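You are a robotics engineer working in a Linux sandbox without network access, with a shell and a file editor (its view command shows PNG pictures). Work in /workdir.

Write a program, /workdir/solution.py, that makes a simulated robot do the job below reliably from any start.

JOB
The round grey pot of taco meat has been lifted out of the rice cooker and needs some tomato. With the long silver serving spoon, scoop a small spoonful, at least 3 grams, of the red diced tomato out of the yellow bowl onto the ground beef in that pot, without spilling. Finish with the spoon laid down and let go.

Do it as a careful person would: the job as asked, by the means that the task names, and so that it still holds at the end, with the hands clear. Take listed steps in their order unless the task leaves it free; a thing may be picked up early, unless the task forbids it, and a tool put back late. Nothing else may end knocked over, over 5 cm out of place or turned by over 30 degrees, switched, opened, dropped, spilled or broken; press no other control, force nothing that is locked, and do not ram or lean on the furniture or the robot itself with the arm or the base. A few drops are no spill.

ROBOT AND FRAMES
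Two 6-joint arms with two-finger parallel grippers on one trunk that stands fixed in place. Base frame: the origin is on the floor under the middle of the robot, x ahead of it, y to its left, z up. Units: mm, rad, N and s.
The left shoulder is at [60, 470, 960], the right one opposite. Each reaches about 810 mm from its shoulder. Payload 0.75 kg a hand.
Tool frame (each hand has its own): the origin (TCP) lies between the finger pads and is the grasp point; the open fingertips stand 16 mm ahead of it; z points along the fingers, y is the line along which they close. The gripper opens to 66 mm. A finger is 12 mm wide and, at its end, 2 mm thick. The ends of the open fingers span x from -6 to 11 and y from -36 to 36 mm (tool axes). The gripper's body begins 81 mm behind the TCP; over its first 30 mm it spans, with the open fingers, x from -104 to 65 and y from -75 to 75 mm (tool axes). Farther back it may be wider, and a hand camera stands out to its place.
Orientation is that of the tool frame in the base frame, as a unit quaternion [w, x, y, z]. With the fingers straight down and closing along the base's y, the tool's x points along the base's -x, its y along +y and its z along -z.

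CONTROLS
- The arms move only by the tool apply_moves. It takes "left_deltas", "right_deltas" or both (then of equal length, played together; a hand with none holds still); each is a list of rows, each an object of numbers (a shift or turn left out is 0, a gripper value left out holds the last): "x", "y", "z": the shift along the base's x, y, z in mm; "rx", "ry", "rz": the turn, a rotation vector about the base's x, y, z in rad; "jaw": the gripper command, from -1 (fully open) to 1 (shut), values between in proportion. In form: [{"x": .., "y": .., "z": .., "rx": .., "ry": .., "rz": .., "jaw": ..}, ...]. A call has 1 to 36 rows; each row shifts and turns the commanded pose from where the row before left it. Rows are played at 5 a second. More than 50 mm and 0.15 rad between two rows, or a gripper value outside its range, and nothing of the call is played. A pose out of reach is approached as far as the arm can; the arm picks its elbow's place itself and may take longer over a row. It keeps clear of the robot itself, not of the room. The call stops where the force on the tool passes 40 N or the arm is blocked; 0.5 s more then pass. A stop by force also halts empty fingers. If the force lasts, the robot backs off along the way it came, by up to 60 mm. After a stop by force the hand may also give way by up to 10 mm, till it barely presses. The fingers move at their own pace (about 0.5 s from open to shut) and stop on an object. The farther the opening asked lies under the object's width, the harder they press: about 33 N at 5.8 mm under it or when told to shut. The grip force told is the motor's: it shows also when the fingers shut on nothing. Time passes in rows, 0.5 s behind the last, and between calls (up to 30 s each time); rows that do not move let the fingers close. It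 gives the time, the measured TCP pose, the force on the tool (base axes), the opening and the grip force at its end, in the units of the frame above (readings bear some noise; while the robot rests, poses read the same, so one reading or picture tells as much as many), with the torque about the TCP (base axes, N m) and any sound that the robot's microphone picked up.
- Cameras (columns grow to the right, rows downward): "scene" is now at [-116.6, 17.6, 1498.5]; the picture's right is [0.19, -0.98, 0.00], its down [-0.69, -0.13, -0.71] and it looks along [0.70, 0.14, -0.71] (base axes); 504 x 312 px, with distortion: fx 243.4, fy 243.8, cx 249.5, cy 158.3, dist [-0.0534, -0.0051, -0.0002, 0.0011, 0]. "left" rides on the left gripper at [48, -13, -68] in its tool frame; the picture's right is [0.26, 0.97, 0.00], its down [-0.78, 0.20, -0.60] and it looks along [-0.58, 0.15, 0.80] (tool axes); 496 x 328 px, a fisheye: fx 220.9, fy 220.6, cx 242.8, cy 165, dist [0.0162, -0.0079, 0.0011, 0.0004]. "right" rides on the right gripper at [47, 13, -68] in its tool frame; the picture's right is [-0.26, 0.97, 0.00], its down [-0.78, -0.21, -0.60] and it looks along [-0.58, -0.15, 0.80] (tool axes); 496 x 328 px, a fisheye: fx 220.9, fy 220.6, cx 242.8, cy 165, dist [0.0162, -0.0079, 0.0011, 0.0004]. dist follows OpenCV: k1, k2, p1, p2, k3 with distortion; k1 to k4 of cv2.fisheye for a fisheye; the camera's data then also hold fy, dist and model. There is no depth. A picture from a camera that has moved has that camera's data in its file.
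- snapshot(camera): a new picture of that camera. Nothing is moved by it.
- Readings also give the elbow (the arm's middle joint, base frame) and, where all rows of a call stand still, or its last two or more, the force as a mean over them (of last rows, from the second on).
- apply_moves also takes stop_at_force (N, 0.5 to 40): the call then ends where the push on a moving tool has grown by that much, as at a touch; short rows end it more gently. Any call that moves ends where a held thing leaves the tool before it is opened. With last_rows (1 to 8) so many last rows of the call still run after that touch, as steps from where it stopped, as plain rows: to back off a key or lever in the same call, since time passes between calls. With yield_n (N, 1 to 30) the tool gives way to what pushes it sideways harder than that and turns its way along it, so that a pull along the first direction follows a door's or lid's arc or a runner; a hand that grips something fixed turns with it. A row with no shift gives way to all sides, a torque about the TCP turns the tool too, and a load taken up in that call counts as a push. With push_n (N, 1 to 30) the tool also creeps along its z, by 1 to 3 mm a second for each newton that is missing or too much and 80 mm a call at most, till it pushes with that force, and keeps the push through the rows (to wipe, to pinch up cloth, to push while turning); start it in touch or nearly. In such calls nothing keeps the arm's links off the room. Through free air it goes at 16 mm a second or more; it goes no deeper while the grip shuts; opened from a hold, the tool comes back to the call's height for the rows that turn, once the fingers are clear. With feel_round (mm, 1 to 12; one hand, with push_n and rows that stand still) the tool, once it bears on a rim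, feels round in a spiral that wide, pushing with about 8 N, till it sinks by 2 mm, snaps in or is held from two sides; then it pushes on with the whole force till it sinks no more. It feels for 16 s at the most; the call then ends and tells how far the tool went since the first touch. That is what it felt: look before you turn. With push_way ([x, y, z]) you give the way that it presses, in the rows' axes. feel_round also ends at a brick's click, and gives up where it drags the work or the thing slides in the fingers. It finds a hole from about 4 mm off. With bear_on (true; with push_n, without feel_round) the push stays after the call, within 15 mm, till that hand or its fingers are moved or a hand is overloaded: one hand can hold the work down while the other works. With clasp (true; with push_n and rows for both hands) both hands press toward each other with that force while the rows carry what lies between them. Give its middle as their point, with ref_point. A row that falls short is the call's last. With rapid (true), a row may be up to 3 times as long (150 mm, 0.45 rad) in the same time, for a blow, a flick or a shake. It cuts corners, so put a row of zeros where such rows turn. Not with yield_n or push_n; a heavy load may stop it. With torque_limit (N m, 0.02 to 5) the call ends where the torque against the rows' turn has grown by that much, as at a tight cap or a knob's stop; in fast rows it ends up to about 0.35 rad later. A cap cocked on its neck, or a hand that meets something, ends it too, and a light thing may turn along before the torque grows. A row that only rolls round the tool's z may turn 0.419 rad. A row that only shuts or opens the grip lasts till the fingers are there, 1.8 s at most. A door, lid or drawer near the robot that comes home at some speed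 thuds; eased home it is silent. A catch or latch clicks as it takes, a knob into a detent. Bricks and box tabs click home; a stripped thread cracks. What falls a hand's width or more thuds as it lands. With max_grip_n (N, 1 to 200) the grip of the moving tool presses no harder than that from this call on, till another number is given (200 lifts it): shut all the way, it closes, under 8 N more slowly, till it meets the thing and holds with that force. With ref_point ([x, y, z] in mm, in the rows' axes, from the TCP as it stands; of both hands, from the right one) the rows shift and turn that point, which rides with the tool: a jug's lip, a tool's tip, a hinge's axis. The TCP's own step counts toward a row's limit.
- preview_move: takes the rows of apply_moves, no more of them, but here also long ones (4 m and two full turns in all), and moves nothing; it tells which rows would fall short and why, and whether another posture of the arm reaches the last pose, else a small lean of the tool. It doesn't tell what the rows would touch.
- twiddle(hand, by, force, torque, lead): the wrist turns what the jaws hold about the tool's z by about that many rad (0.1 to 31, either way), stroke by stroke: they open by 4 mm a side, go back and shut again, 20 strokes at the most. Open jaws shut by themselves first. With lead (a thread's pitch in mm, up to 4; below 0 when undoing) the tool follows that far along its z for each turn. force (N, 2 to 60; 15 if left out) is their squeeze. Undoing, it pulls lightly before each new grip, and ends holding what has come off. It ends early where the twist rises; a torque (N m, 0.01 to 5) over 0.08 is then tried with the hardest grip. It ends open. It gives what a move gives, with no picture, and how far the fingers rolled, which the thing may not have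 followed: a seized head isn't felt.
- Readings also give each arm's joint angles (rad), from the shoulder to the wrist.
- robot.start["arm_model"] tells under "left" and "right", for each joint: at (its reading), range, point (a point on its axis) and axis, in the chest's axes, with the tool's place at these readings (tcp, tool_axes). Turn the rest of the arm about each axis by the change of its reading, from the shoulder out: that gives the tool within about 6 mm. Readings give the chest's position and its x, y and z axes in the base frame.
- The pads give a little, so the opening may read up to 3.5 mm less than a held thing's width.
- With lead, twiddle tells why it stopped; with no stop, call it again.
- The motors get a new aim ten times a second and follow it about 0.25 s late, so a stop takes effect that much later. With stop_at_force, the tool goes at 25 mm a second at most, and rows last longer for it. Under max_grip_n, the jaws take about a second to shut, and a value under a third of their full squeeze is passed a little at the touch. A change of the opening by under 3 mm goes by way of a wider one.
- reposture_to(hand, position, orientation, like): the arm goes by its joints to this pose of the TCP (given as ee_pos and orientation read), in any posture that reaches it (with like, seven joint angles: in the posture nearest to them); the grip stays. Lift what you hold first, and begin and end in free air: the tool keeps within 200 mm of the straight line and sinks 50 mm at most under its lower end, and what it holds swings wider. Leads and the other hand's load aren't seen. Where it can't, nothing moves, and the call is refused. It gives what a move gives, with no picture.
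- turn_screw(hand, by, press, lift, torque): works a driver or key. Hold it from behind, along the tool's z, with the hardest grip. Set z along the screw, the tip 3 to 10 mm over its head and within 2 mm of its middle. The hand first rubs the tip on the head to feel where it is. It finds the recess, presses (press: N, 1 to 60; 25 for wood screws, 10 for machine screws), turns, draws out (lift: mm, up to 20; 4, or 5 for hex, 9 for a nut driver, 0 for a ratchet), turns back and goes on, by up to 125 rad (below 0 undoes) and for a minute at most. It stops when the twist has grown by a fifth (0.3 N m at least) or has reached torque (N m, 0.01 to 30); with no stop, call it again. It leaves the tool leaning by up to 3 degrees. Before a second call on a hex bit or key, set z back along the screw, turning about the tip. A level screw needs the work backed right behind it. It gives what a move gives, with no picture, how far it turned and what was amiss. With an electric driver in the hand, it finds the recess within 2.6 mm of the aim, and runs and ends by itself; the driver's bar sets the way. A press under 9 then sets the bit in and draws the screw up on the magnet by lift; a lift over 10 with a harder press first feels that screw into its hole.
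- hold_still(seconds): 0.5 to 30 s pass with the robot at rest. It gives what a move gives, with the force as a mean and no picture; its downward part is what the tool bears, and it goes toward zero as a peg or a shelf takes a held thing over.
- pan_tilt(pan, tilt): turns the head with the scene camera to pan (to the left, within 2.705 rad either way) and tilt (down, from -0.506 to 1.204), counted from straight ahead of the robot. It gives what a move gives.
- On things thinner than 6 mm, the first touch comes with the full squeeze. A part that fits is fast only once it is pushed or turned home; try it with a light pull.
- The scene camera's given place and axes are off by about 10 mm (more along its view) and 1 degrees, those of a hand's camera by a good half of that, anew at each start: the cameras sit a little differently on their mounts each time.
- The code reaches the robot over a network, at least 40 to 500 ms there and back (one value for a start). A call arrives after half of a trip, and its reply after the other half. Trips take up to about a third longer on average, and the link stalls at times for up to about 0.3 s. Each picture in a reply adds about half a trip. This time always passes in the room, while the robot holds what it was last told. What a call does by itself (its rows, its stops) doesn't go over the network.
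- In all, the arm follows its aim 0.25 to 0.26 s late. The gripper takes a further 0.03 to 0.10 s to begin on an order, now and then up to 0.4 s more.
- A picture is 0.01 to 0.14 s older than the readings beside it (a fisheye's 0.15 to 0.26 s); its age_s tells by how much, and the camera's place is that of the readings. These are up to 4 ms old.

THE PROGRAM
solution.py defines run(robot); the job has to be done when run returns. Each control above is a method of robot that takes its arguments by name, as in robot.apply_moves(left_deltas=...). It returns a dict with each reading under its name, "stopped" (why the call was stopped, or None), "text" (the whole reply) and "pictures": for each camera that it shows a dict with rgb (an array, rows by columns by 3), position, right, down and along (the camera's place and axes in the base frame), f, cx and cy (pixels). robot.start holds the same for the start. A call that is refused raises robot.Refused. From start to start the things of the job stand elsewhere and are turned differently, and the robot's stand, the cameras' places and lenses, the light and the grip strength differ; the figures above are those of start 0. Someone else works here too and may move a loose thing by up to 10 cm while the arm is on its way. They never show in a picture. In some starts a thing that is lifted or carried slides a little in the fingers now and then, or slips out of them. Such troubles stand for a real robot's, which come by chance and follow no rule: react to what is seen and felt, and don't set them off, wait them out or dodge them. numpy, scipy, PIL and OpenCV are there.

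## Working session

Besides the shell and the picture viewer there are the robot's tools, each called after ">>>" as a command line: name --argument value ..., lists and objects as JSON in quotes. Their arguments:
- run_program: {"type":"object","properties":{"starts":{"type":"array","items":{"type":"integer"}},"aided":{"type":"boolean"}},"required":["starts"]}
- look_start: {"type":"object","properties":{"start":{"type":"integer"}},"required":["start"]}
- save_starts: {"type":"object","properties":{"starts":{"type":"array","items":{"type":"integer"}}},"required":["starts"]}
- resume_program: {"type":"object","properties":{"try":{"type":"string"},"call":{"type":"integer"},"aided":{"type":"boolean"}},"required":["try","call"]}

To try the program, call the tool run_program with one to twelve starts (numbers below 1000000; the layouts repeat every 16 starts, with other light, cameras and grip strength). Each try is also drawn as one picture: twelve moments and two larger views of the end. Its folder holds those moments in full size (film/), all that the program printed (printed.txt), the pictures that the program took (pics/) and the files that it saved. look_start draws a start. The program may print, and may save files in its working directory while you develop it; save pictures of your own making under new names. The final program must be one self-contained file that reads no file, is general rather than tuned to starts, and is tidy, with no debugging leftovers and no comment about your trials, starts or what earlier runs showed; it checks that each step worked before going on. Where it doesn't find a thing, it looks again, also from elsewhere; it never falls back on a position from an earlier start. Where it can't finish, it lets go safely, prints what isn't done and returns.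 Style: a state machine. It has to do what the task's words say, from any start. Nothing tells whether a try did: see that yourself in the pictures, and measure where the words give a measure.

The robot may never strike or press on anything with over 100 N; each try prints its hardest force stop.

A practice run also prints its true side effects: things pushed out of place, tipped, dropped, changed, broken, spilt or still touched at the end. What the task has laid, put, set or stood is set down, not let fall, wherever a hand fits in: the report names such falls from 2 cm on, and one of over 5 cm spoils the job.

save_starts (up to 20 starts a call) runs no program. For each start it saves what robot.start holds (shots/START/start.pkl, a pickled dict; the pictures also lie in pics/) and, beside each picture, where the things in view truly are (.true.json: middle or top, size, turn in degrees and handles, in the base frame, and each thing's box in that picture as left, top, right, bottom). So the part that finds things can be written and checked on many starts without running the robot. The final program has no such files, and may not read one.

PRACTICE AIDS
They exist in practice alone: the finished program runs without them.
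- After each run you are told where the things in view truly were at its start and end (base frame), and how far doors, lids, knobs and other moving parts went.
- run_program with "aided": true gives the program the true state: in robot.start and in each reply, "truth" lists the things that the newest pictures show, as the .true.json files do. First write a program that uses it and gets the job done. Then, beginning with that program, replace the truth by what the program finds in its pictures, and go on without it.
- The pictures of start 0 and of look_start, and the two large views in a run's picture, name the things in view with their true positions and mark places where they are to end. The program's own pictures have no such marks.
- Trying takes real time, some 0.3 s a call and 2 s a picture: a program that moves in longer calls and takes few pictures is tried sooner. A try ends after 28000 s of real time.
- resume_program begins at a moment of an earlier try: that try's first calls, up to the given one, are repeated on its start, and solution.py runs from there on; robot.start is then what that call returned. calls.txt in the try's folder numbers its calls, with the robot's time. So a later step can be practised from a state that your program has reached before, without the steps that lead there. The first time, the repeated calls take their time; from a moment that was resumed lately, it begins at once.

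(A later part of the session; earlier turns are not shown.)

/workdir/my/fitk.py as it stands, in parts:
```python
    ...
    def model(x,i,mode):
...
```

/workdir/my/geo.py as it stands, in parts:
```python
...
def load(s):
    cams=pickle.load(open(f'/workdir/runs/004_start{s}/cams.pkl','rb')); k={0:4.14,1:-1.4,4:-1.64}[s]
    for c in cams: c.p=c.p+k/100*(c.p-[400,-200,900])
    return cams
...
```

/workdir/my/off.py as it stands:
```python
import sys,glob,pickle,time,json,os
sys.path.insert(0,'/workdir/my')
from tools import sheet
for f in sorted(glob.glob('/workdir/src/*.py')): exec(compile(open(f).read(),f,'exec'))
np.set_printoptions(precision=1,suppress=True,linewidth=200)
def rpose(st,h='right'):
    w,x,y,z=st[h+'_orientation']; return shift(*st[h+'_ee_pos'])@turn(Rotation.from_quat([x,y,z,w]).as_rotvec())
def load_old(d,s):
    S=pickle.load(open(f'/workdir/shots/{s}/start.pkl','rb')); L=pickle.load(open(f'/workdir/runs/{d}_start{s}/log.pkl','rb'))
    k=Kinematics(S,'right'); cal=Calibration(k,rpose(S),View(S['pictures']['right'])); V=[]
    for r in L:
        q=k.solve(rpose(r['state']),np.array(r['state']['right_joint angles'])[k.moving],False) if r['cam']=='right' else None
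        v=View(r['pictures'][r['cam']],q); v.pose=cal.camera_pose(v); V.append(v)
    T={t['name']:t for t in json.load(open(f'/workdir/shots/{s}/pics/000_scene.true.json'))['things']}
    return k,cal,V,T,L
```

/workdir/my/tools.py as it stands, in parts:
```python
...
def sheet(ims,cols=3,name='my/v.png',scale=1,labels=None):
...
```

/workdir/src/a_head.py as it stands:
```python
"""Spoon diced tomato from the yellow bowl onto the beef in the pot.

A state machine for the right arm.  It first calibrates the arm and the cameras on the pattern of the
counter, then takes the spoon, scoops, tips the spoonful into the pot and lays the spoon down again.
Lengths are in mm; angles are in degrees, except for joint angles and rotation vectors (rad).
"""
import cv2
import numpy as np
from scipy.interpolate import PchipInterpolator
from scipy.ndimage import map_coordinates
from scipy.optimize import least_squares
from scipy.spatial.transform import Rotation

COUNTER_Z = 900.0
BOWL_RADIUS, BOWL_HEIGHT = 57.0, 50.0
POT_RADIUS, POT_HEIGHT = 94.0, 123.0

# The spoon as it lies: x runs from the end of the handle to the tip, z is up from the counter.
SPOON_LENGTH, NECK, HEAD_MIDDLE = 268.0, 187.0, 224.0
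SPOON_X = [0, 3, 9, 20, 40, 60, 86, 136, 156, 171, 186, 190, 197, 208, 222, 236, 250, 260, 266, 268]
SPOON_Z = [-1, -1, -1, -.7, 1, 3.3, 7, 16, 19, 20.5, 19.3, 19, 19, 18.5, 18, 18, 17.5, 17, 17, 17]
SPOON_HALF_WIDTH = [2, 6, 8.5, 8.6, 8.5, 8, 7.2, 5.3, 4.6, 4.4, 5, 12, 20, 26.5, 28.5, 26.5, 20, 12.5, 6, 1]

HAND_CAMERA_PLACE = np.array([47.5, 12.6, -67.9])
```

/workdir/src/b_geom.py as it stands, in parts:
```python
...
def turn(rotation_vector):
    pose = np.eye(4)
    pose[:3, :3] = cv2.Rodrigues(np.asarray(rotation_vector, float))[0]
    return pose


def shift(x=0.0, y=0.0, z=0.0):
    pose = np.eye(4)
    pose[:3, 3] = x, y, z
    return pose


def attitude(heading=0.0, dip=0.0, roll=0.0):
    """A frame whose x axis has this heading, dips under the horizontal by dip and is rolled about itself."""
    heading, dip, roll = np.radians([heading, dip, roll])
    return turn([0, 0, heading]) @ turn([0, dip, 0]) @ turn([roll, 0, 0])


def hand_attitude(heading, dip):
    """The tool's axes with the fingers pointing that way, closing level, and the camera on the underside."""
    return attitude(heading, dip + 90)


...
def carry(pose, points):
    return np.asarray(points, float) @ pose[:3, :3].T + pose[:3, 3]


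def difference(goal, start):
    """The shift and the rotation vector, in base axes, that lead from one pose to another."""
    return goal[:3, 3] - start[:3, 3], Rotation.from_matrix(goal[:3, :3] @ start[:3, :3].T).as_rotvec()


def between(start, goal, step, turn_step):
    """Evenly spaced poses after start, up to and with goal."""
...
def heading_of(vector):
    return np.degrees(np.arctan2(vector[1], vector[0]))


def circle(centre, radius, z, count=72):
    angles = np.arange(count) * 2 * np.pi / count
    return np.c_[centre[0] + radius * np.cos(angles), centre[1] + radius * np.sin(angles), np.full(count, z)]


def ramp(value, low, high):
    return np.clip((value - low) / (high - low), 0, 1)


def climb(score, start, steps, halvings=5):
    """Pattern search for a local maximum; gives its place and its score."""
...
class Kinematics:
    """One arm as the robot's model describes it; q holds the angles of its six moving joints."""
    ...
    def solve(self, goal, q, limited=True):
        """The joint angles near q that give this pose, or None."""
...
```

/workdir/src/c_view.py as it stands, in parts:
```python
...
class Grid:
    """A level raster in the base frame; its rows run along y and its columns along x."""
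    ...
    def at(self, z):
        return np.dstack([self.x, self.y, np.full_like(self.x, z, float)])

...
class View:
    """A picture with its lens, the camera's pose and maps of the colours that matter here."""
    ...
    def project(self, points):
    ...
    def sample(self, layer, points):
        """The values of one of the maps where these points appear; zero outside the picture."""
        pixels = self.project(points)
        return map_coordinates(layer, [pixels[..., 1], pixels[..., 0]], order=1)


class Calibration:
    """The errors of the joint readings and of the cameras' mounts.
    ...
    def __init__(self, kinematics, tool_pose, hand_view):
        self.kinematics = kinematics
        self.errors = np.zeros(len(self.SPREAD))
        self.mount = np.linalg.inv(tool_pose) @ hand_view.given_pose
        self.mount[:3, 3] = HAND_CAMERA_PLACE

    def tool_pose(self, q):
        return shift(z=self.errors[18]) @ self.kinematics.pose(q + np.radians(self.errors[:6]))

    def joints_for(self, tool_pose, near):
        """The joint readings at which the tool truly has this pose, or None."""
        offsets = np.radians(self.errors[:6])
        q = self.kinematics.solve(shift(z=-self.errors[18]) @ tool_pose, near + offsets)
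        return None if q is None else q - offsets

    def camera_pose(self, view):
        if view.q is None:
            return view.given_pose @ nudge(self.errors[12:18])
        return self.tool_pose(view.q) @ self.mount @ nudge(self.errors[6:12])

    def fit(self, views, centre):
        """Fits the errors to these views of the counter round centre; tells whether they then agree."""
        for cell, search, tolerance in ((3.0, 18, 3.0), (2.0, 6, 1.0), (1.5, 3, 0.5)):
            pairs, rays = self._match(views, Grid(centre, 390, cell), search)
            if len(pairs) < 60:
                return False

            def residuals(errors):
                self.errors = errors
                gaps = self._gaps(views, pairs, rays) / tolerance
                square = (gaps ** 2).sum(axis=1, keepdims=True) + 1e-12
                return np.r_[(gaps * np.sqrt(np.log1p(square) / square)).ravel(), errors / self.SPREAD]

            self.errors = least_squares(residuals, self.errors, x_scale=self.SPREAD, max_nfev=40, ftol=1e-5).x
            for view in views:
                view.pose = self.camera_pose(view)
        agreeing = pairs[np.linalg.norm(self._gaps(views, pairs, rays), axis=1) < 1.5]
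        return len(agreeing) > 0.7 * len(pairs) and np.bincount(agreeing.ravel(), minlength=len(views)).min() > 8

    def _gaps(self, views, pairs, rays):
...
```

```bash
cd /workdir && python3 - <<'EOF'
s=open('src/c_view.py').read()
s=s.replace("""        return len(agreeing) > 0.7 * len(pairs) and np.bincount(agreeing.ravel(), minlength=len(views)).min() > 8
""","""        tied_in = np.bincount(agreeing.ravel(), minlength=len(views)) > 12
        return len(agreeing) > 0.6 * len(pairs) and tied_in.sum() >= max(5, 0.7 * len(views))
""")
open('src/c_view.py','w').write(s)
EOF
cat > src/d_find.py <<'EOF'


# ---------------------------------------------------------------------------------------- finding things

WORK_AREA = Grid((480, -120), 420, 4.0)


def ring_mean(layer, inner, outer):
    """For each cell of the work area, the mean of a map over a ring round it."""
    line = np.arange(-(outer // WORK_AREA.cell), outer // WORK_AREA.cell + 1) * WORK_AREA.cell
    radius = np.hypot(*np.meshgrid(line, line))
    kernel = ((radius >= inner) & (radius <= outer)).astype(np.float32)
    return cv2.filter2D(layer, -1, kernel / kernel.sum(), borderType=cv2.BORDER_CONSTANT)


def best_cell(score):
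    _, top, _, cell = cv2.minMaxLoc(score)
    return WORK_AREA.place(*cell), top


def spot_bowl(view):
    """Roughly where the yellow bowl with something red in it stands, or None."""
    plane = WORK_AREA.at(COUNTER_Z + BOWL_HEIGHT)
    yellow, red = view.sample(view.yellow, plane), view.sample(view.tomato, plane)
    both = np.minimum(ring_mean(yellow, 30, BOWL_RADIUS), 3 * ring_mean(red, 0, BOWL_RADIUS))
    shape = ring_mean(yellow + red, 0, BOWL_RADIUS) - ring_mean(yellow + red, BOWL_RADIUS + 4, BOWL_RADIUS + 24)
    place, score = best_cell(shape * ramp(both, 0.05, 0.25))
    return place if score > 0.3 else None


def fit_bowl(views, place):
    """The centre of the bowl's rim near place, and how clearly the rim shows."""
    def score(centre):
        inside, outside = (circle(centre, BOWL_RADIUS + gap, COUNTER_Z + BOWL_HEIGHT) for gap in (-2.5, 2.5))
        return np.mean([view.sample(layer, inside) - view.sample(layer, outside)
                        for view, layer in zip(views, layers)])

    layers = [np.clip(view.rgb[..., :2].min(axis=2) - view.rgb[..., 2], 0, None) / 100 for view in views]
    return climb(score, place, [4, 4])


def spot_pot(view):
    """Roughly where the round pot with the crumbly brown filling stands, or None."""
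    plane = WORK_AREA.at(COUNTER_Z + POT_HEIGHT)
    brown = view.sample(view.brown, plane)
    rough = view.sample(np.abs(view.light - cv2.blur(view.light, (5, 5))), plane) * brown
    shape = ring_mean(brown, 0, POT_RADIUS - 6) - ring_mean(brown, POT_RADIUS + 2, POT_RADIUS + 25)
    place, score = best_cell(shape * ramp(ring_mean(rough, 0, 65), 0.015, 0.04))
    return place if score > 0.4 else None


def fit_pot(views, place):
    """The centre of the pot's rim near place, and how clearly the rim shows: a bright line round brown."""
    def score(centre):
        inside, rim, outside = (circle(centre, POT_RADIUS + gap, COUNTER_Z + POT_HEIGHT - 1) for gap in (-11, -4, 3))
        total = 0.0
        for view in views:
            light = [view.sample(view.light, line) for line in (inside, rim, outside)]
            total += np.mean(np.clip(light[1] - np.maximum(light[0], light[2]), -0.1, 0.4))
            total += np.mean(view.sample(view.brown, inside) - view.sample(view.brown, outside)) / 2
        return total / len(views)

    return climb(score, place, [5, 5], 4)


def spoon_outline(gap=0.0, first=0.0, last=SPOON_LENGTH):
    """Points round the spoon's edge, in its own frame, set outward by gap."""
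    knots = np.c_[SPOON_X, SPOON_HALF_WIDTH, SPOON_Z]
    run = np.r_[0, np.cumsum(np.linalg.norm(np.diff(knots[:, :2], axis=0), axis=1))]
    curve, along = PchipInterpolator(run, knots), np.arange(0, run[-1], 3.0)
    side, tangent = curve(along), curve(along, 1)
    keep = (side[:, 0] >= first) & (side[:, 0] <= last)
    side = (side + gap * np.c_[-tangent[:, 1], tangent[:, 0], 0 * along])[keep]
    return np.vstack([side, side[::-1] * [1, -1, 1]])


def lying(x, y, heading):
    """The pose of the spoon on the counter with its neck at x, y."""
    return shift(x, y, COUNTER_Z) @ attitude(heading) @ shift(-NECK)


def spot_spoon(view):
    """Roughly how the silver spoon lies on the counter, as arguments of lying(), or None."""
    plane = WORK_AREA.at(COUNTER_Z + 12)
    foreign = view.sample(view.not_counter, plane)
    counter_light = np.median(view.light[view.counter > 0]) if view.counter.any() else 4.5
    silver = view.sample(view.not_counter * ramp(view.light - counter_light, -0.6, -0.3), plane)
    u, v = np.meshgrid(*[np.arange(-200, 201, WORK_AREA.cell)] * 2)

    def mean_over(layer, part):
        return cv2.filter2D(layer, -1, (part / part.sum()).astype(np.float32), borderType=cv2.BORDER_CONSTANT)

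    found, top = None, 0.35
    for heading in range(-180, 180, 3):
        cos, sin = np.cos(np.radians(heading)), np.sin(np.radians(heading))
        along, across = u * cos + v * sin + NECK, v * cos - u * sin
        beyond = np.abs(across) - np.interp(along, SPOON_X, SPOON_HALF_WIDTH)
        handle, head = (along > 45) & (along < NECK - 5), (along > NECK + 5) & (along < SPOON_LENGTH - 10)
        flanks = [mean_over(foreign, handle & (beyond > 5) & (beyond < 17) & (across * side > 0)) for side in (-1, 1)]
        handle_fit = mean_over(silver, handle & (beyond < 0)) - np.maximum(*flanks)
        head_fit = mean_over(foreign, head & (beyond < 0)) - mean_over(foreign, head & (beyond > 6) & (beyond < 16))
        place, score = best_cell(np.sqrt(np.clip(handle_fit, 0, 1) * np.clip(head_fit, 0, 1)))
        if score > top:
            found, top = np.r_[place, heading], score
    return found


def fit_spoon(views, guess):
    """How the spoon lies near guess, and how clearly its edge stands out from the counter."""
    inside, outside = spoon_outline(-2.0), spoon_outline(2.0)

    def score(place):
        pose = lying(*place)
        return np.mean([view.sample(view.not_counter, carry(pose, inside))
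                        - view.sample(view.not_counter, carry(pose, outside)) for view in views])

    return climb(score, guess, [4, 4, 2])
EOF
cat > my/t3.py <<'EOF'
from off import *
def draw(v,pts,im,col,sc):
    for u in (v.project(pts)+0.5)*sc-0.5: cv2.circle(im,(int(round(u[0])),int(round(u[1]))),0,col,-1)
if __name__=='__main__':
  ims=[]
  for s in (2,3,5,6,7,9,13,15):
    k,cal,V,T,L=load_old('006',s); cal.errors=pickle.load(open(f'/workdir/runs/006_start{s}/err.pkl','rb'))
    for v in V: v.pose=cal.camera_pose(v)
    t=time.time(); b,p,sp=spot_bowl(V[0]),spot_pot(V[0]),spot_spoon(V[0]); t=time.time()-t
    tb,tp,ts=np.array(T['tomato bowl']['centre'][:2]),np.array(T['inner pot']['centre'][:2]),np.array(T['serving spoon']['centre'][:2])+[53,0]
    B,P,S=fit_bowl(V[2:-3],b),fit_pot(V[2:-3],p),fit_spoon(V[2:-2],sp)
    B0,P0,S0=fit_bowl(V[:1],b),fit_pot(V[:1],p),fit_spoon(V[:1],sp)
    G=lying(*ts,0)@np.linalg.inv(lying(*S[0]))
    print(s,round(t,1),'coarse',b-B[0],p-P[0],sp-S[0],'scene',B0[0]-B[0],P0[0]-P[0],S0[0]-S[0],'truth',carry(G,[*B[0],0])[:2]-tb,carry(G,[*P[0],0])[:2]-tp,'sc',np.round([x[1] for x in (B,P,S,B0,P0,S0)],2).tolist())
    if s in(2,7,13):
      for v in (V[0],V[4],V[-3]):
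        im=cv2.resize(v.rgb.astype(np.uint8),None,fx=2,fy=2,interpolation=cv2.INTER_CUBIC)
        draw(v,circle(B[0],BOWL_RADIUS,950),im,(255,0,255),2); draw(v,circle(P[0],POT_RADIUS,1023,150),im,(0,255,255),2); draw(v,carry(lying(*S[0]),spoon_outline()),im,(255,0,0),2)
        ims.append(im[100:540,260:760] if v.q is None else im[0:440,180:680] if v is V[4] else im[120:560,260:760])
  sheet(ims,3)
EOF
python3 my/t3.py
```

```text
2 2.1 coarse [ 9.2 -0.8] [-5.  5.] [ 3.2 -1.2 -0.8] scene [-5.8  2.2] [-7.5  4.4] [12.8 -1.2 -0.8] truth [-1.5 -1.1] [ 4.6 -5.6] sc [0.3400000035762787, 0.15000000596046448, 0.4300000071525574, 0.1599999964237213, 0.36000001430511475, 0.33000001311302185]
3 2.2 coarse [-11.8   1.5] [0.  1.2] [ 0.5 -0.2 -0.2] scene [-3.8  2.2] [-1.2  2.5] [-3.5  0.8  0.2] truth [-2.9 -1.3] [-3.9 -2. ] sc [0.4000000059604645, 0.15000000596046448, 0.47999998927116394, 0.18000000715255737, 0.4000000059604645, 0.4399999976158142]
5 2.4 coarse [14.8  1.5] [-3.1  1.2] [ 2.8 -0.2 -0.8] scene [-2.8  1.8] [-7.5  3.8] [-3.8 -0.2 -0.1] truth [-3.5 -2.4] [ 4.9 -5.1] sc [0.3499999940395355, 0.12999999523162842, 0.4399999976158142, 0.1899999976158142, 0.3400000035762787, 0.3700000047683716]
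6 2.1 coarse [-16.    7.5] [-1.2  1.2] [ 7.8 -3.5 -2.8] scene [-6.2  2.8] [-1.2  1.2] [ 8.5 -1.5 -0.5] truth [-3.1 -1.5] [-2.7 -3.3] sc [0.3499999940395355, 0.15000000596046448, 0.44999998807907104, 0.2199999988079071, 0.3499999940395355, 0.36000001430511475]
7 2.2 coarse [-6.2  4. ] [ 1.9 -0.6] [ 4.2 -2.5 -3. ] scene [-5.2  2.8] [1.2 1.2] [ 5.  -0.2 -0.1] truth [-4.5 -1.5] [-6.6 -1.9] sc [0.3199999928474426, 0.15000000596046448, 0.4399999976158142, 0.18000000715255737, 0.36000001430511475, 0.3700000047683716]
9 2.3 coarse [-8.8  2.2] [-11.9  -1.9] [ 1.   1.  -0.5] scene [-3.   2.5] [-10.6  -0.6] [-4.2 -0.5  0.2] truth [-1.6 -1.3] [7.7 1.8] sc [0.28999999165534973, 0.03999999910593033, 0.4699999988079071, 0.17000000178813934, 0.33000001311302185, 0.3100000023841858]
13 2.3 coarse [-8.5  0. ] [3.1 2.5] [-0.5 -1.8 -0.5] scene [-4.   1.5] [-1.2  2.5] [-3.5  0.2  0.1] truth [-3.3 -1.8] [-3.1 -3.2] sc [0.4000000059604645, 0.12999999523162842, 0.4399999976158142, 0.23999999463558197, 0.4000000059604645, 0.44999998807907104]
15 2.4 coarse [-12.8   6. ] [0.6 1.2] [-1.  -2.5 -1.1] scene [-6.   2.2] [1.2 3.8] [ 6.5 -0.8 -0.2] truth [-4.  -1.9] [-4.5 -1.9] sc [0.4300000071525574, 0.11999999731779099, 0.44999998807907104, 0.23000000417232513, 0.3499999940395355, 0.3499999940395355]
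```

View /workdir/my/v.png

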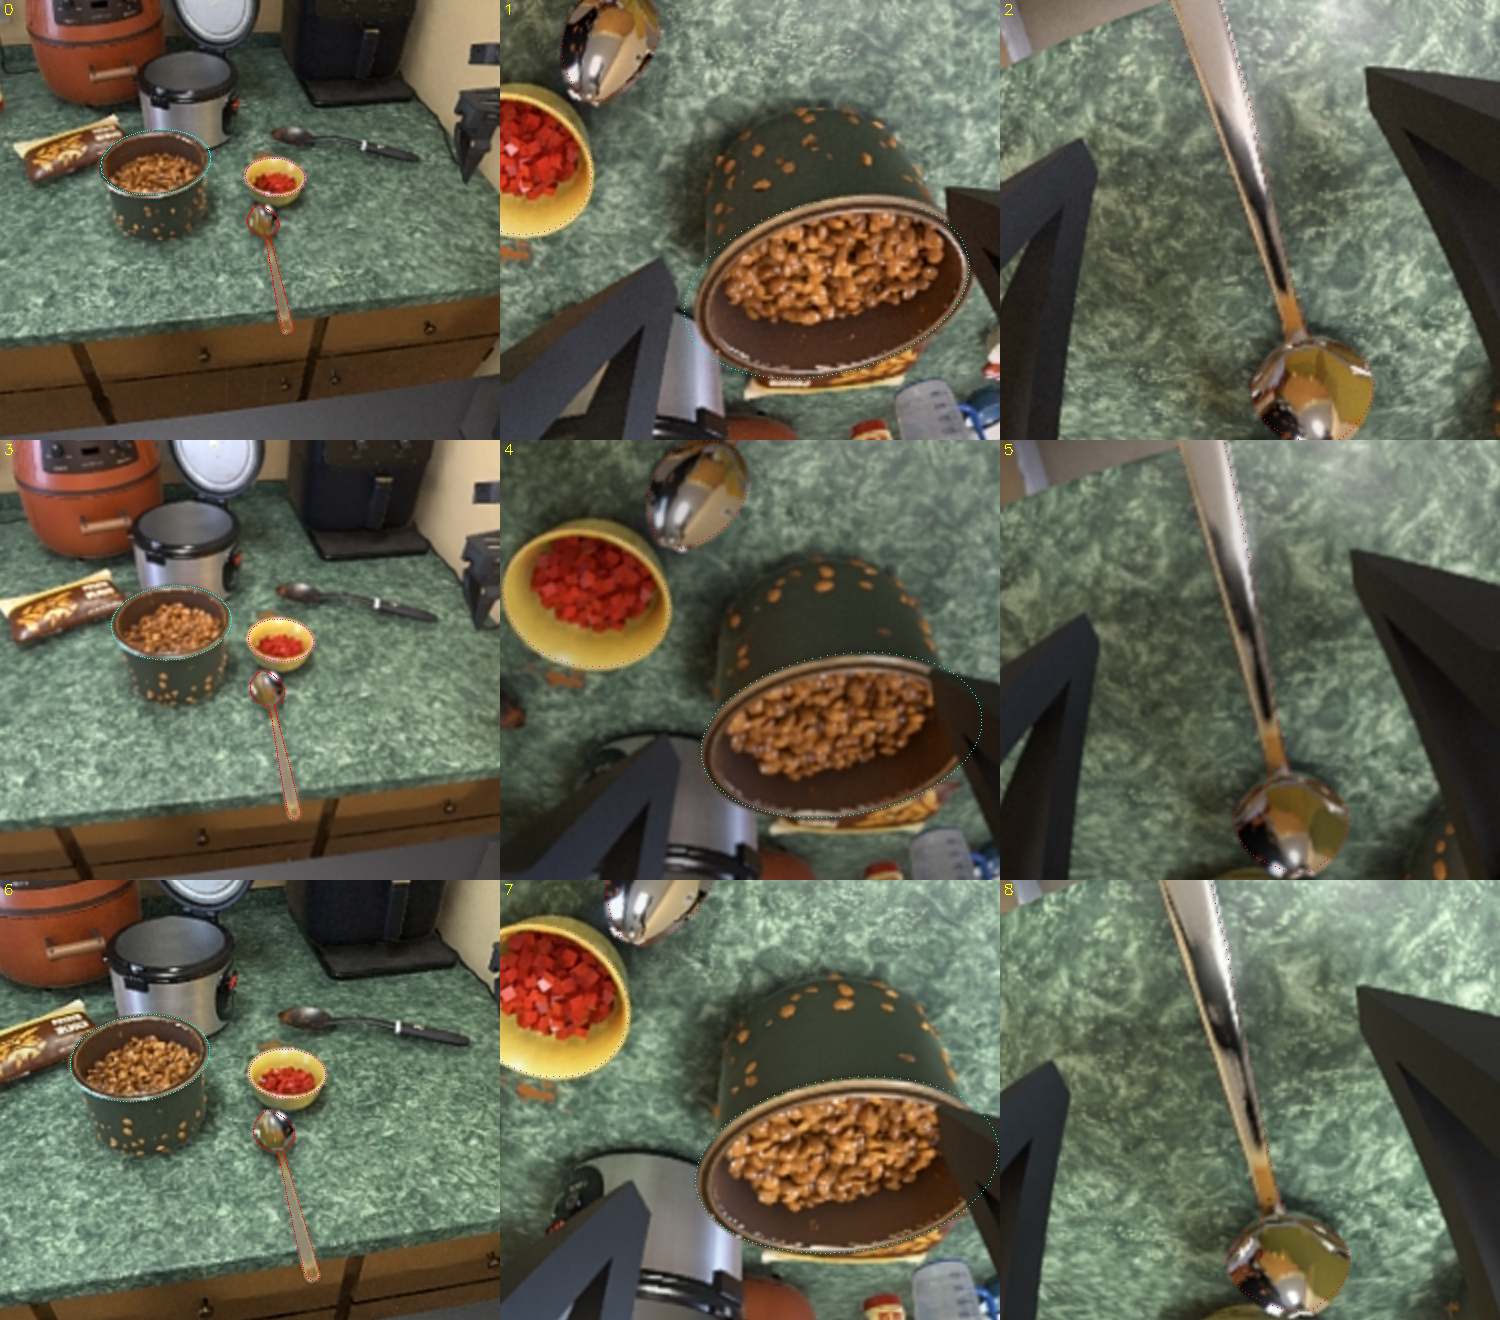

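```bash
cd /workdir && cat > my/e5.py <<'EOF'
import pickle
def rpose(st,h='right'):
    w,x,y,z=st[h+'_orientation']; return shift(*st[h+'_ee_pos'])@turn(Rotation.from_quat([x,y,z,w]).as_rotvec())
def run(robot):
    S=robot.start; k=Kinematics(S,'right'); T={t['name']:t for t in (S['truth']['things'] if isinstance(S['truth'],dict) else S['truth'])}
    sp,b,pot=[np.array(T[n]['centre']) for n in('serving spoon','tomato bowl','inner pot')]
    aim={h:rpose(S,h) for h in('left','right')}; log=[]
    def send(h,poses):
        rows=[]
        for p in poses: rows.append(dict(zip(('x','y','z','rx','ry','rz'),map(float,np.concatenate(difference(p,aim[h])))))); aim[h]=p
        r=robot.apply_moves(**{h+'_deltas':rows})
        if r['stopped'] or 'reach' in r['text']: print('short',r['stopped'])
        log.append((aim['right'],{a:v for a,v in r.items() if a not in('truth','pictures','text')}))
    send('left',between(aim['left'],shift(300,400,1150)@hand_attitude(0,90),40,7))
    G=np.linalg.inv(shift(268,0,17))@shift(118,0,17)@hand_attitude(0,40)
    h=heading_of(b-k.shoulder); hp=heading_of(pot-k.shoulder)
    def sc(r,z,d): return shift(b[0],b[1],900)@attitude(h)@shift(r,0,z)@attitude(0,d)@G
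    g=shift(sp[0]-20,sp[1],945)@hand_attitude(0,40)
    send('right',between(aim['right'],shift(z=40)@g,40,7))
    def du(z,d,r): return shift(pot[0],pot[1],z)@attitude(hp)@shift(20)@attitude(0,d,r)@G
    for w,st in [(g,6),(shift(z=60)@g,8),(sc(0,90,10),25),(sc(0,60,35),14),(sc(-3,25,46),7),(sc(0,10,46),5),(sc(30,10,31),5),(sc(43,25,20),5),(sc(47,62,-4),7),(sc(42,170,-4),15),(du(1070,0,0),25),(du(1030,20,90),25)]:
        if k.solve(w,np.array(log[-1][1]['right_joint angles'])[k.moving]) is None: print('skip'); continue
        for p in between(aim['right'],w,st,st/4): send('right',[p])
    pickle.dump(log,open('log.pkl','wb'))
EOF
cat src/*.py my/e5.py > solution.py
```

```text
(no output)
```

>>> run_program --starts '[0,1,6]' --aided true

```text
start 0: the program ran to its end; ended at 105 s after 108 calls; force stops 0; side effects: none; picture: runs/007_start0/film.png
truly, at the start (base frame, mm): serving spoon middle [440.0, -143.0, 910.0], turned 0.0 degrees; tomato bowl middle [620.0, -180.0, 926.0], turned -90.0 degrees; inner pot middle [596.0, 17.0, 962.0], turned 12.0 degrees
truly, at the end (base frame, mm): serving spoon middle [440.0, -143.0, 910.0], turned 0.0 degrees; tomato bowl middle [620.0, -180.0, 926.0], turned -90.0 degrees; inner pot middle [596.0, 17.0, 962.0], turned 12.0 degrees; lid release button middle [785.0, 30.0, 1028.0], slid to -0.0 (shut 0.0, open 4.0); cook button middle [810.0, -121.0, 963.0], slid to -0.0 (shut 0.0, open 2.0); linen drawer middle [546.0, -16.0, 742.0], slid to 0.0 (shut 0.0, open 340.0); warm button middle [843.0, -137.0, 963.0], slid to -0.0 (shut 0.0, open 2.0); rice cooker middle [880.0, -36.0, 982.0], turned -125.0 degrees; small bowl middle [670.0, 445.0, 920.0], turned -90.0 degrees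; potato wedge bag middle [808.0, 221.0, 920.0]; cooking spoon middle [755.0, -365.0, 915.0], turned 68.0 degrees
truly, parts that move: linen drawer slides from 0 (shut) to 340 (open) mm: 0 at the start, 0 to 0 on the way, 0 at the end; lid release button slides from 0 (shut) to 4 (open) mm: -0 at the start, -0 to -0 on the way, -0 at the end; packet drawer slides from 0 (shut) to 340 (open) mm: 0 at the start, 0 to 0 on the way, 0 at the end; cook button slides from 0 (shut) to 2 (open) mm: -0 at the start, -0 to -0 on the way, -0 at the end; warm button slides from 0 (shut) to 2 (open) mm: -0 at the start, -0 to -0 on the way, -0 at the end

start 1: the program ran to its end; ended at 99 s after 108 calls; force stops 0; side effects: none; picture: runs/007_start1/film.png
truly, at the start (base frame, mm): serving spoon middle [340.0, -143.0, 910.0], turned 0.0 degrees; tomato bowl middle [520.0, -180.0, 926.0], turned -90.0 degrees; inner pot middle [501.0, 8.0, 962.0], turned -89.0 degrees; small bowl middle [570.0, 445.0, 920.0], turned -90.0 degrees; taco shell middle [602.0, 573.0, 932.0], turned 4.0 degrees; taco shell middle [602.0, 645.0, 932.0], turned 1.0 degrees; taco platter middle [602.0, 645.0, 907.0], turned -89.0 degrees; taco shell middle [602.0, 717.0, 932.0], turned -2.0 degrees; utensil drawer middle [446.0, 406.0, 742.0], slid to 0.0 (shut 0.0, open 340.0); measuring jug middle [772.0, 491.0, 973.0], turned 110.0 degrees; cook button middle [710.0, -121.0, 963.0], slid to -0.0 (shut 0.0, open 2.0); linen drawer middle [446.0, -16.0, 742.0], slid to 0.0 (shut 0.0, open 340.0); potato wedge bag middle [708.0, 221.0, 920.0]; lid release button middle [685.0, 30.0, 1028.0], slid to -0.0 (shut 0.0, open 4.0); cheese bowl middle [760.0, 640.0, 926.0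], turned -90.0 degrees
truly, at the end (base frame, mm): serving spoon middle [340.0, -143.0, 910.0], turned 0.0 degrees; tomato bowl middle [520.0, -180.0, 926.0], turned -90.0 degrees; inner pot middle [501.0, 8.0, 962.0], turned -89.0 degrees; lid release button middle [685.0, 30.0, 1028.0], slid to -0.0 (shut 0.0, open 4.0); cook button middle [710.0, -121.0, 963.0], slid to -0.0 (shut 0.0, open 2.0); warm button middle [743.0, -137.0, 963.0], slid to -0.0 (shut 0.0, open 2.0); linen drawer middle [446.0, -16.0, 742.0], slid to 0.0 (shut 0.0, open 340.0); small bowl middle [570.0, 445.0, 920.0], turned -90.0 degrees; rice cooker middle [780.0, -36.0, 982.0], turned -125.0 degrees; taco shell middle [602.0, 573.0, 932.0], turned 4.0 degrees; cooking spoon middle [655.0, -365.0, 915.0], turned 68.0 degrees; utensil drawer middle [446.0, 406.0, 742.0], slid to 0.0 (shut 0.0, open 340.0)
truly, parts that move: utensil drawer slides from 0 (shut) to 340 (open) mm: 0 at the start, 0 to 0 on the way, 0 at the end; cook button slides from 0 (shut) to 2 (open) mm: -0 at the start, -0 to -0 on the way, -0 at the end; linen drawer slides from 0 (shut) to 340 (open) mm: 0 at the start, 0 to 0 on the way, 0 at the end; lid release button slides from 0 (shut) to 4 (open) mm: -0 at the start, -0 to -0 on the way, -0 at the end; packet drawer slides from 0 (shut) to 340 (open) mm: 0 at the start, 0 to 0 on the way, 0 at the end; warm button slides from 0 (shut) to 2 (open) mm: -0 at the start, -0 to -0 on the way, -0 at the end

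start 6: the program ran to its end; ended at 91 s after 107 calls; force stops 0; side effects: none; picture: runs/007_start6/film.png
truly, at the start (base frame, mm): serving spoon middle [390.0, -193.0, 910.0], turned 0.0 degrees; tomato bowl middle [570.0, -230.0, 926.0], turned -90.0 degrees; inner pot middle [550.0, -30.0, 962.0], turned 172.0 degrees; cooking spoon middle [705.0, -415.0, 915.0], turned 68.0 degrees; black air fryer plug middle [590.0, -688.0, 1062.0], turned 180.0 degrees; packet drawer middle [496.0, -489.0, 742.0], slid to 0.0 (shut 0.0, open 340.0)
truly, at the end (base frame, mm): serving spoon middle [390.0, -193.0, 910.0], turned 0.0 degrees; tomato bowl middle [570.0, -230.0, 926.0], turned -90.0 degrees; inner pot middle [550.0, -30.0, 962.0], turned 172.0 degrees; lid release button middle [735.0, -20.0, 1028.0], slid to -0.0 (shut 0.0, open 4.0); cook button middle [760.0, -171.0, 963.0], slid to -0.0 (shut 0.0, open 2.0); linen drawer middle [496.0, -66.0, 742.0], slid to 0.0 (shut 0.0, open 340.0); warm button middle [793.0, -187.0, 963.0], slid to -0.0 (shut 0.0, open 2.0); rice cooker middle [830.0, -86.0, 982.0], turned -125.0 degrees; small bowl middle [620.0, 395.0, 920.0], turned -90.0 degrees; taco shell middle [652.0, 523.0, 932.0], turned 4.0 degrees; potato wedge bag middle [758.0, 171.0, 920.0]; cooking spoon middle [705.0, -415.0, 915.0], turned 68.0 degrees
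truly, parts that move: packet drawer slides from 0 (shut) to 340 (open) mm: 0 at the start, 0 to 0 on the way, 0 at the end; linen drawer slides from 0 (shut) to 340 (open) mm: 0 at the start, 0 to 0 on the way, 0 at the end; lid release button slides from 0 (shut) to 4 (open) mm: -0 at the start, -0 to -0 on the way, -0 at the end; warm button slides from 0 (shut) to 2 (open) mm: -0 at the start, -0 to -0 on the way, -0 at the end; cook button slides from 0 (shut) to 2 (open) mm: -0 at the start, -0 to -0 on the way, -0 at the end
```

```bash
cd /workdir && cat >> my/tools.py <<'EOF'
def plot(series,w=500,h=200,lim=None,label=''):
    im=np.full((h,w,3),255,np.uint8); lo,hi=lim or (min(np.min(s) for s in series),max(np.max(s) for s in series))
    st=10**np.floor(np.log10((hi-lo)/2.5))
    for y in np.arange(np.ceil(lo/st)*st,hi,st):
        v=int(h-(y-lo)/(hi-lo)*h); cv2.line(im,(0,v),(w,v),(120,120,120) if abs(y)<1e-9 else (225,225,225))
    for s,c in zip(series,[(220,0,0),(0,0,220),(0,150,0),(200,0,200),(0,0,0)]):
        p=np.c_[np.linspace(0,w-1,len(s)),h-(np.array(s)-lo)/(hi-lo)*h].astype(np.int32); cv2.polylines(im,[p],False,c,1,cv2.LINE_AA)
    cv2.putText(im,f'{label} [{lo:.0f},{hi:.0f}]',(30,14),0,0.45,(0,0,0),1); cv2.rectangle(im,(0,0),(w-1,h-1),(0,0,0)); return im
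EOF
cat > my/t4.py <<'EOF'
from off import *
from tools import plot
cols=[]
for s in (0,1,6):
    k=Kinematics(pickle.load(open(f'/workdir/shots/{s}/start.pkl','rb')),'right'); L=pickle.load(open(f'/workdir/runs/007_start{s}/log.pkl','rb'))
    Q=np.array([k.solve(rpose(r),np.array(r['right_joint angles'])[k.moving],False) for a,r in L]); A=np.array([k.solve(a,q,False) for (a,r),q in zip(L,Q)])
    cols.append([plot([1000*(A-Q)[1:,j],np.clip(1000*np.diff(Q[:,j]),-20,20),Q[1:,j]*20],lim=(-65,45),label=f's{s} j{j}') for j in range(6)])
    print(s,len(L),max(np.linalg.norm(r['right_wrist_force']) for a,r in L))
sheet([c[j] for j in range(6) for c in cols],3)
EOF
python3 my/t4.py
```

```text
0 108 28.7690806248653
1 108 18.87564568432031
6 107 22.602212281102044
```

View /workdir/my/v.png

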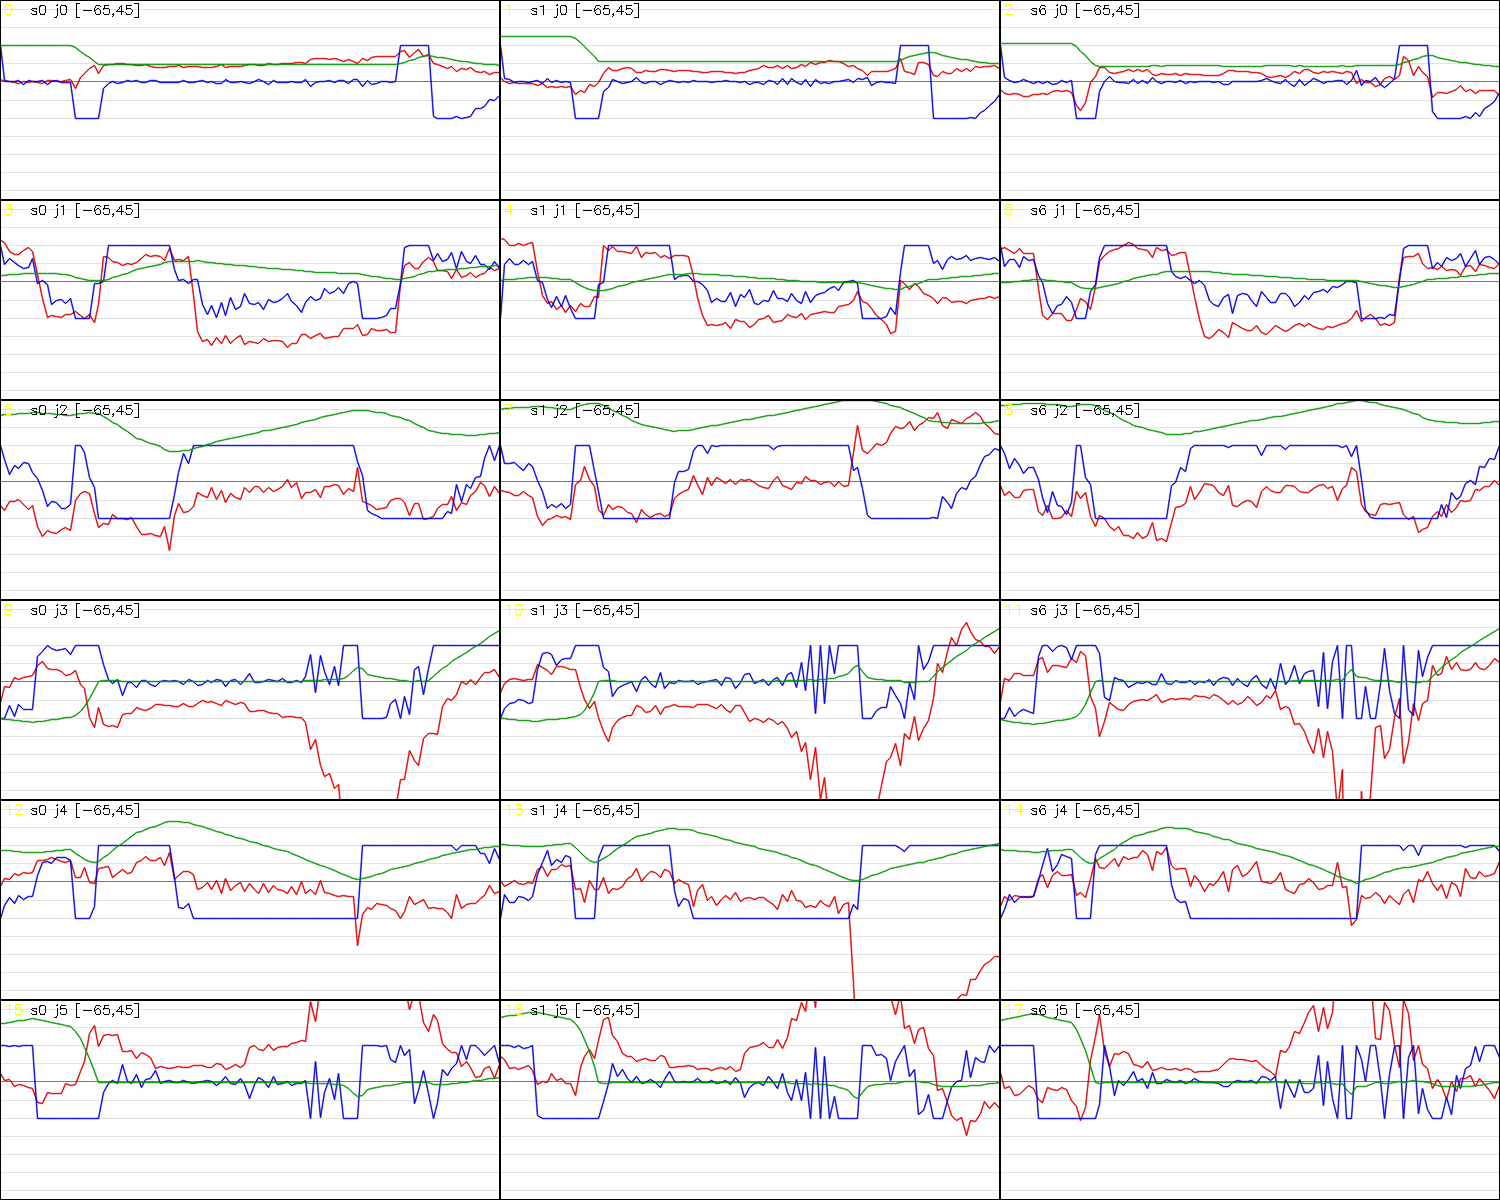

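```bash
cd /workdir && python3 - <<'EOF'
s=open('src/a_head.py').read()
s=s.replace("\nHAND_CAMERA_PLACE = np.array([47.5, 12.6, -67.9])\n","")
s+='''

class Trouble(Exception):
    """A step could not be done."""
'''
open('src/a_head.py','w').write(s)
s=open('src/c_view.py').read()
s=s.replace("        self.mount[:3, 3] = HAND_CAMERA_PLACE\n","")
open('src/c_view.py','w').write(s)
EOF
cat > src/e_arm.py <<'EOF'


# ---------------------------------------------------------------------------------------- moving

class Arm:
    """Moves one hand along true poses, leading each joint by the play that its friction causes."""
    PLAY = np.array([0.003, 0.019, 0.007, 0.005, 0.005, 0.003])
    WRIST_BEND = 0.22
    FULL_OPENING = 66.0

    def __init__(self, robot, side):
        self.robot, self.side = robot, side
        self.kinematics = Kinematics(robot.start, side)
        self.read(robot.start)
        self.model = Calibration(self.kinematics, self.kinematics.pose(self.q), View(robot.start["pictures"][side]))
        self.goal_q, self.sense = self.q, np.zeros(6)

    def read(self, reply):
        w, x, y, z = reply[self.side + "_orientation"]
        pose = shift(*reply[self.side + "_ee_pos"]) @ turn(Rotation.from_quat([x, y, z, w]).as_rotvec())
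        angles = np.array(reply[self.side + "_joint angles"])[self.kinematics.moving]
        self.q = self.kinematics.solve(pose, angles, limited=False)
        self.opening = reply[self.side + "_opening"]

    @property
    def pose(self):
        return self.model.tool_pose(self.q)

    def plan(self, waypoints, step=35, turn_step=7, start=None):
        """Joint angles along the waypoints, or None if the way leaves the reach or straightens the wrist."""
        q = self.q if start is None else start
        pose, path = self.model.tool_pose(q), []
        least_bend = min(self.WRIST_BEND, q[4] - 0.03)
        for waypoint in waypoints:
            for pose in between(pose, waypoint, step, turn_step):
                q = self.model.joints_for(pose, q)
                if q is None or q[4] < least_bend:
                    return None
                path.append(q)
        return path

    def follow(self, waypoints, step=35, turn_step=7, touching=False):
        """Goes along the waypoints.  While touching something, the arm is left to lag instead of pushed on."""
        last = self.goal_q if touching else self.q
        path = self.plan(waypoints, step, turn_step, last)
        if path is None:
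            raise Trouble(f"a move is out of the {self.side} arm's reach")
        aim, rows = self.kinematics.pose(last + self.PLAY * self.sense), []
        for q in path:
            turning = (np.abs(q - last) > 0.004) | ((q - last) * self.sense > 0)
            self.sense, last = np.where(turning, np.sign(q - last), self.sense), np.where(turning, q, last)
            for pose in between(aim, self.kinematics.pose(q + self.PLAY * self.sense), 48, 8):
                rows.append(dict(zip(("x", "y", "z", "rx", "ry", "rz"), np.ravel(difference(pose, aim)).tolist())))
                aim = pose
        self.goal_q = path[-1]
        for first in range(0, len(rows), 36):
            self._play(rows[first:first + 36])

    def settle(self, goal, point=(0, 0, 0), tolerance=1.5):
        """Corrects the pose until this point of the tool frame is where goal wants it; gives the rest."""
        for _ in range(6):
            if np.linalg.norm(carry(goal, point) - carry(self.pose, point)) < tolerance:
                break
            self.follow([goal], 5, 2)
        return np.linalg.norm(carry(goal, point) - carry(self.pose, point))

    def open_to(self, opening):
        self._play([{"jaw": 1 - 2 * opening / self.FULL_OPENING}, {}, {}])

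    def look(self):
        self.read(self.robot.hold_still(seconds=0.5))
        return self.view(self.side)

    def view(self, camera):
        picture = self.robot.snapshot(camera=camera)["pictures"][camera]
        view = View(picture, self.q if camera == self.side else None)
        view.pose = self.model.camera_pose(view)
        return view

    def _play(self, rows):
        reply = self.robot.apply_moves(**{self.side + "_deltas": rows})
        self.read(reply)
        if reply["stopped"] or "out of reach" in reply["text"]:
            self.goal_q, self.sense = self.q, np.zeros(6)
            raise Trouble(f"the {self.side} arm stopped: {reply['stopped'] or 'out of reach'}")
EOF
cat > my/t5.py <<'EOF'
from off import *
for s in (2,3,13):
    k,cal,V,T,L=load_old('006',s); cal.fit(V[:-2],T['serving spoon']['centre']); pickle.dump(cal.errors,open(f'/workdir/runs/006_start{s}/err.pkl','wb'))
    p=fit_pot(V[:1],spot_pot(V[0]))[0]; g=Grid(p+[30,5],35,1.5); o=[]
    for z in range(940,1015,3):
        a,b=[cv2.GaussianBlur(v.sample(v.light,g.at(z)),(0,0),sg) for v,sg in((V[0],0.5),(V[4],2))]; o.append((round(np.corrcoef(a.ravel(),b.ravel())[0,1],2),z))
    print(s,sorted(o)[-3:])
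EOF
python3 my/t5.py
cat > my/dbg.py <<'EOF'


import pickle
np.set_printoptions(precision=1, suppress=True, linewidth=160)
class Spy:
    def __init__(s, robot): s._r=robot; s.start=robot.start; s.Refused=robot.Refused; s.log=[('start',{},robot.start)]
    def __getattr__(s, name):
        def call(**kw):
            r=getattr(s._r,name)(**kw); s.log.append((name,kw,r)); return r
        return call
    def note(s,**kw): s.log.append(('note',kw,{}))
    def save(s): pickle.dump(s.log,open('log.pkl','wb'))
EOF
cat > my/e6.py <<'EOF'
SCOOP=[(5,75,25),(2,45,38),(0,26,46),(2,9,46),(15,7,39),(30,9,31),(38,14,26),(43,25,20),(46,38,12),(47,50,4),(47,62,-4),(40,80,-6)]
def main(robot):
    R,L=Arm(robot,'right'),Arm(robot,'left')
    L.follow([shift(300,400,1150)@hand_attitude(0,90)]); R.follow([shift(300,-400,1150)@hand_attitude(0,90)])
    robot.pan_tilt(pan=-0.15,tilt=0.75); V=[R.look()]; sc=R.view('scene'); V.insert(0,sc)
    b,p,s=spot_bowl(sc),spot_pot(sc),spot_spoon(sc); mid=carry(lying(*s),[134,0,0])
    def back(p,h,d,z,a): return shift(p[0],p[1],z)@attitude(h)@shift(-d)@hand_attitude(0,a)
    az=lambda p: heading_of(p[:2]-R.kinematics.shoulder[:2])
    for w in [back(mid,75,90,1075,72),back(b,az(b)+20,100,1100,70),back(b,az(b)-10,110,1075,75),back(mid,-25,100,1075,70),back(mid,0,30,1070,100),back(mid,0,35,990,98)]:
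        R.follow([w]); V.append(R.look())
    ok=R.model.fit(V,mid)
    b=fit_bowl(V[2:-1],spot_bowl(sc))[0]; p=fit_pot([sc],spot_pot(sc))[0]; s=fit_spoon(V[2:],spot_spoon(sc))[0]
    robot.note(errors=R.model.errors,b=b,p=p,s=s)
    grip=shift(118,0,17)@hand_attitude(0,40); g=lying(*s)@grip
    R.open_to(40); R.follow([shift(z=45)@g]); R.follow([shift(z=14)@g],10,3); R.settle(shift(z=14)@g,tolerance=2.5); R.follow([shift(z=6)@g],4); R.follow([g],3); e=R.settle(g)
    R.look(); g=R.pose; grip=np.linalg.inv(lying(*s))@g
    R.open_to(0); print(ok,'grasp err',round(e,1),grip[:3,3],R.opening); R.look()
    grip=shift(grip[0,3],0,grip[2,3])@hand_attitude(0,np.degrees(np.arctan2(-grip[2,2],grip[0,2]))); robot.note(grip=grip)
    R.follow([shift(-12,0,10)@g,shift(-25,0,70)@g],8); R.look(); R.view('scene')
    G=shift(-268,0,-17)@grip
    h=az(b)+18
    def tip(r,z,d): return shift(*b,900)@attitude(h)@shift(r,0,z)@attitude(0,d)@G
    R.follow([shift(z=30)@R.pose,tip(-20,100,25),tip(*SCOOP[0])])
    L.follow([back(b,-38,215,1120,45)])
    def obs(): R.look(); L.view('left'); R.view('scene')
    obs()
    for i,w in enumerate(SCOOP):
        R.follow([tip(*w)],3,1.5,touching=3<=i<=8)
        if i==2: R.settle(tip(*w),np.linalg.inv(G)[:3,3],2)
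        t=np.linalg.inv(shift(*b,900)@attitude(h))@R.pose@np.linalg.inv(G); robot.note(want=w,got=np.r_[t[:3,3],-np.degrees(np.arcsin(t[2,0]))])
        if i>1: L.look()
    obs()
    L.follow([back(p,-60,230,1190,50)])
    hp=az(p)+10
    def pour(z,d,r,y=0): return shift(*p,z)@attitude(hp)@shift(-5,y)@attitude(0,d,r)@shift(-224,0,-14)@grip
    R.follow([tip(30,165,-4),pour(1065,-2,0)],8,2); obs()
    R.follow([pour(1030,18,0,10),pour(1025,20,50,15),pour(1025,20,110,15)],6,4); obs()
    R.follow([pour(1080,10,60),pour(1080,10,0)])
    home=lying(s[0]-10,s[1]+15,s[2])@grip
    R.follow([shift(-30,0,170)@lying(*s)@shift(268)@attitude(0,15)@shift(-268)@grip]); obs()
    R.follow([shift(-15,0,60)@home,shift(z=15)@home]); R.follow([shift(z=5)@home],4); R.follow([shift(z=-1)@home],3); R.open_to(40); R.follow([shift(z=100)@home],15)
    L.follow([back(p,-60,90,1130,60)]); L.look()
def run(robot):
    spy=Spy(robot)
    try: main(spy)
    finally: spy.save()
EOF
cat src/*.py my/dbg.py my/e6.py > solution.py
```

```text
2 [(np.float64(0.67), 1003), (np.float64(0.69), 1006), (np.float64(0.69), 1009)]
3 [(np.float64(0.53), 994), (np.float64(0.56), 988), (np.float64(0.6), 991)]
13 [(np.float64(0.66), 988), (np.float64(0.66), 994), (np.float64(0.71), 991)]
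```

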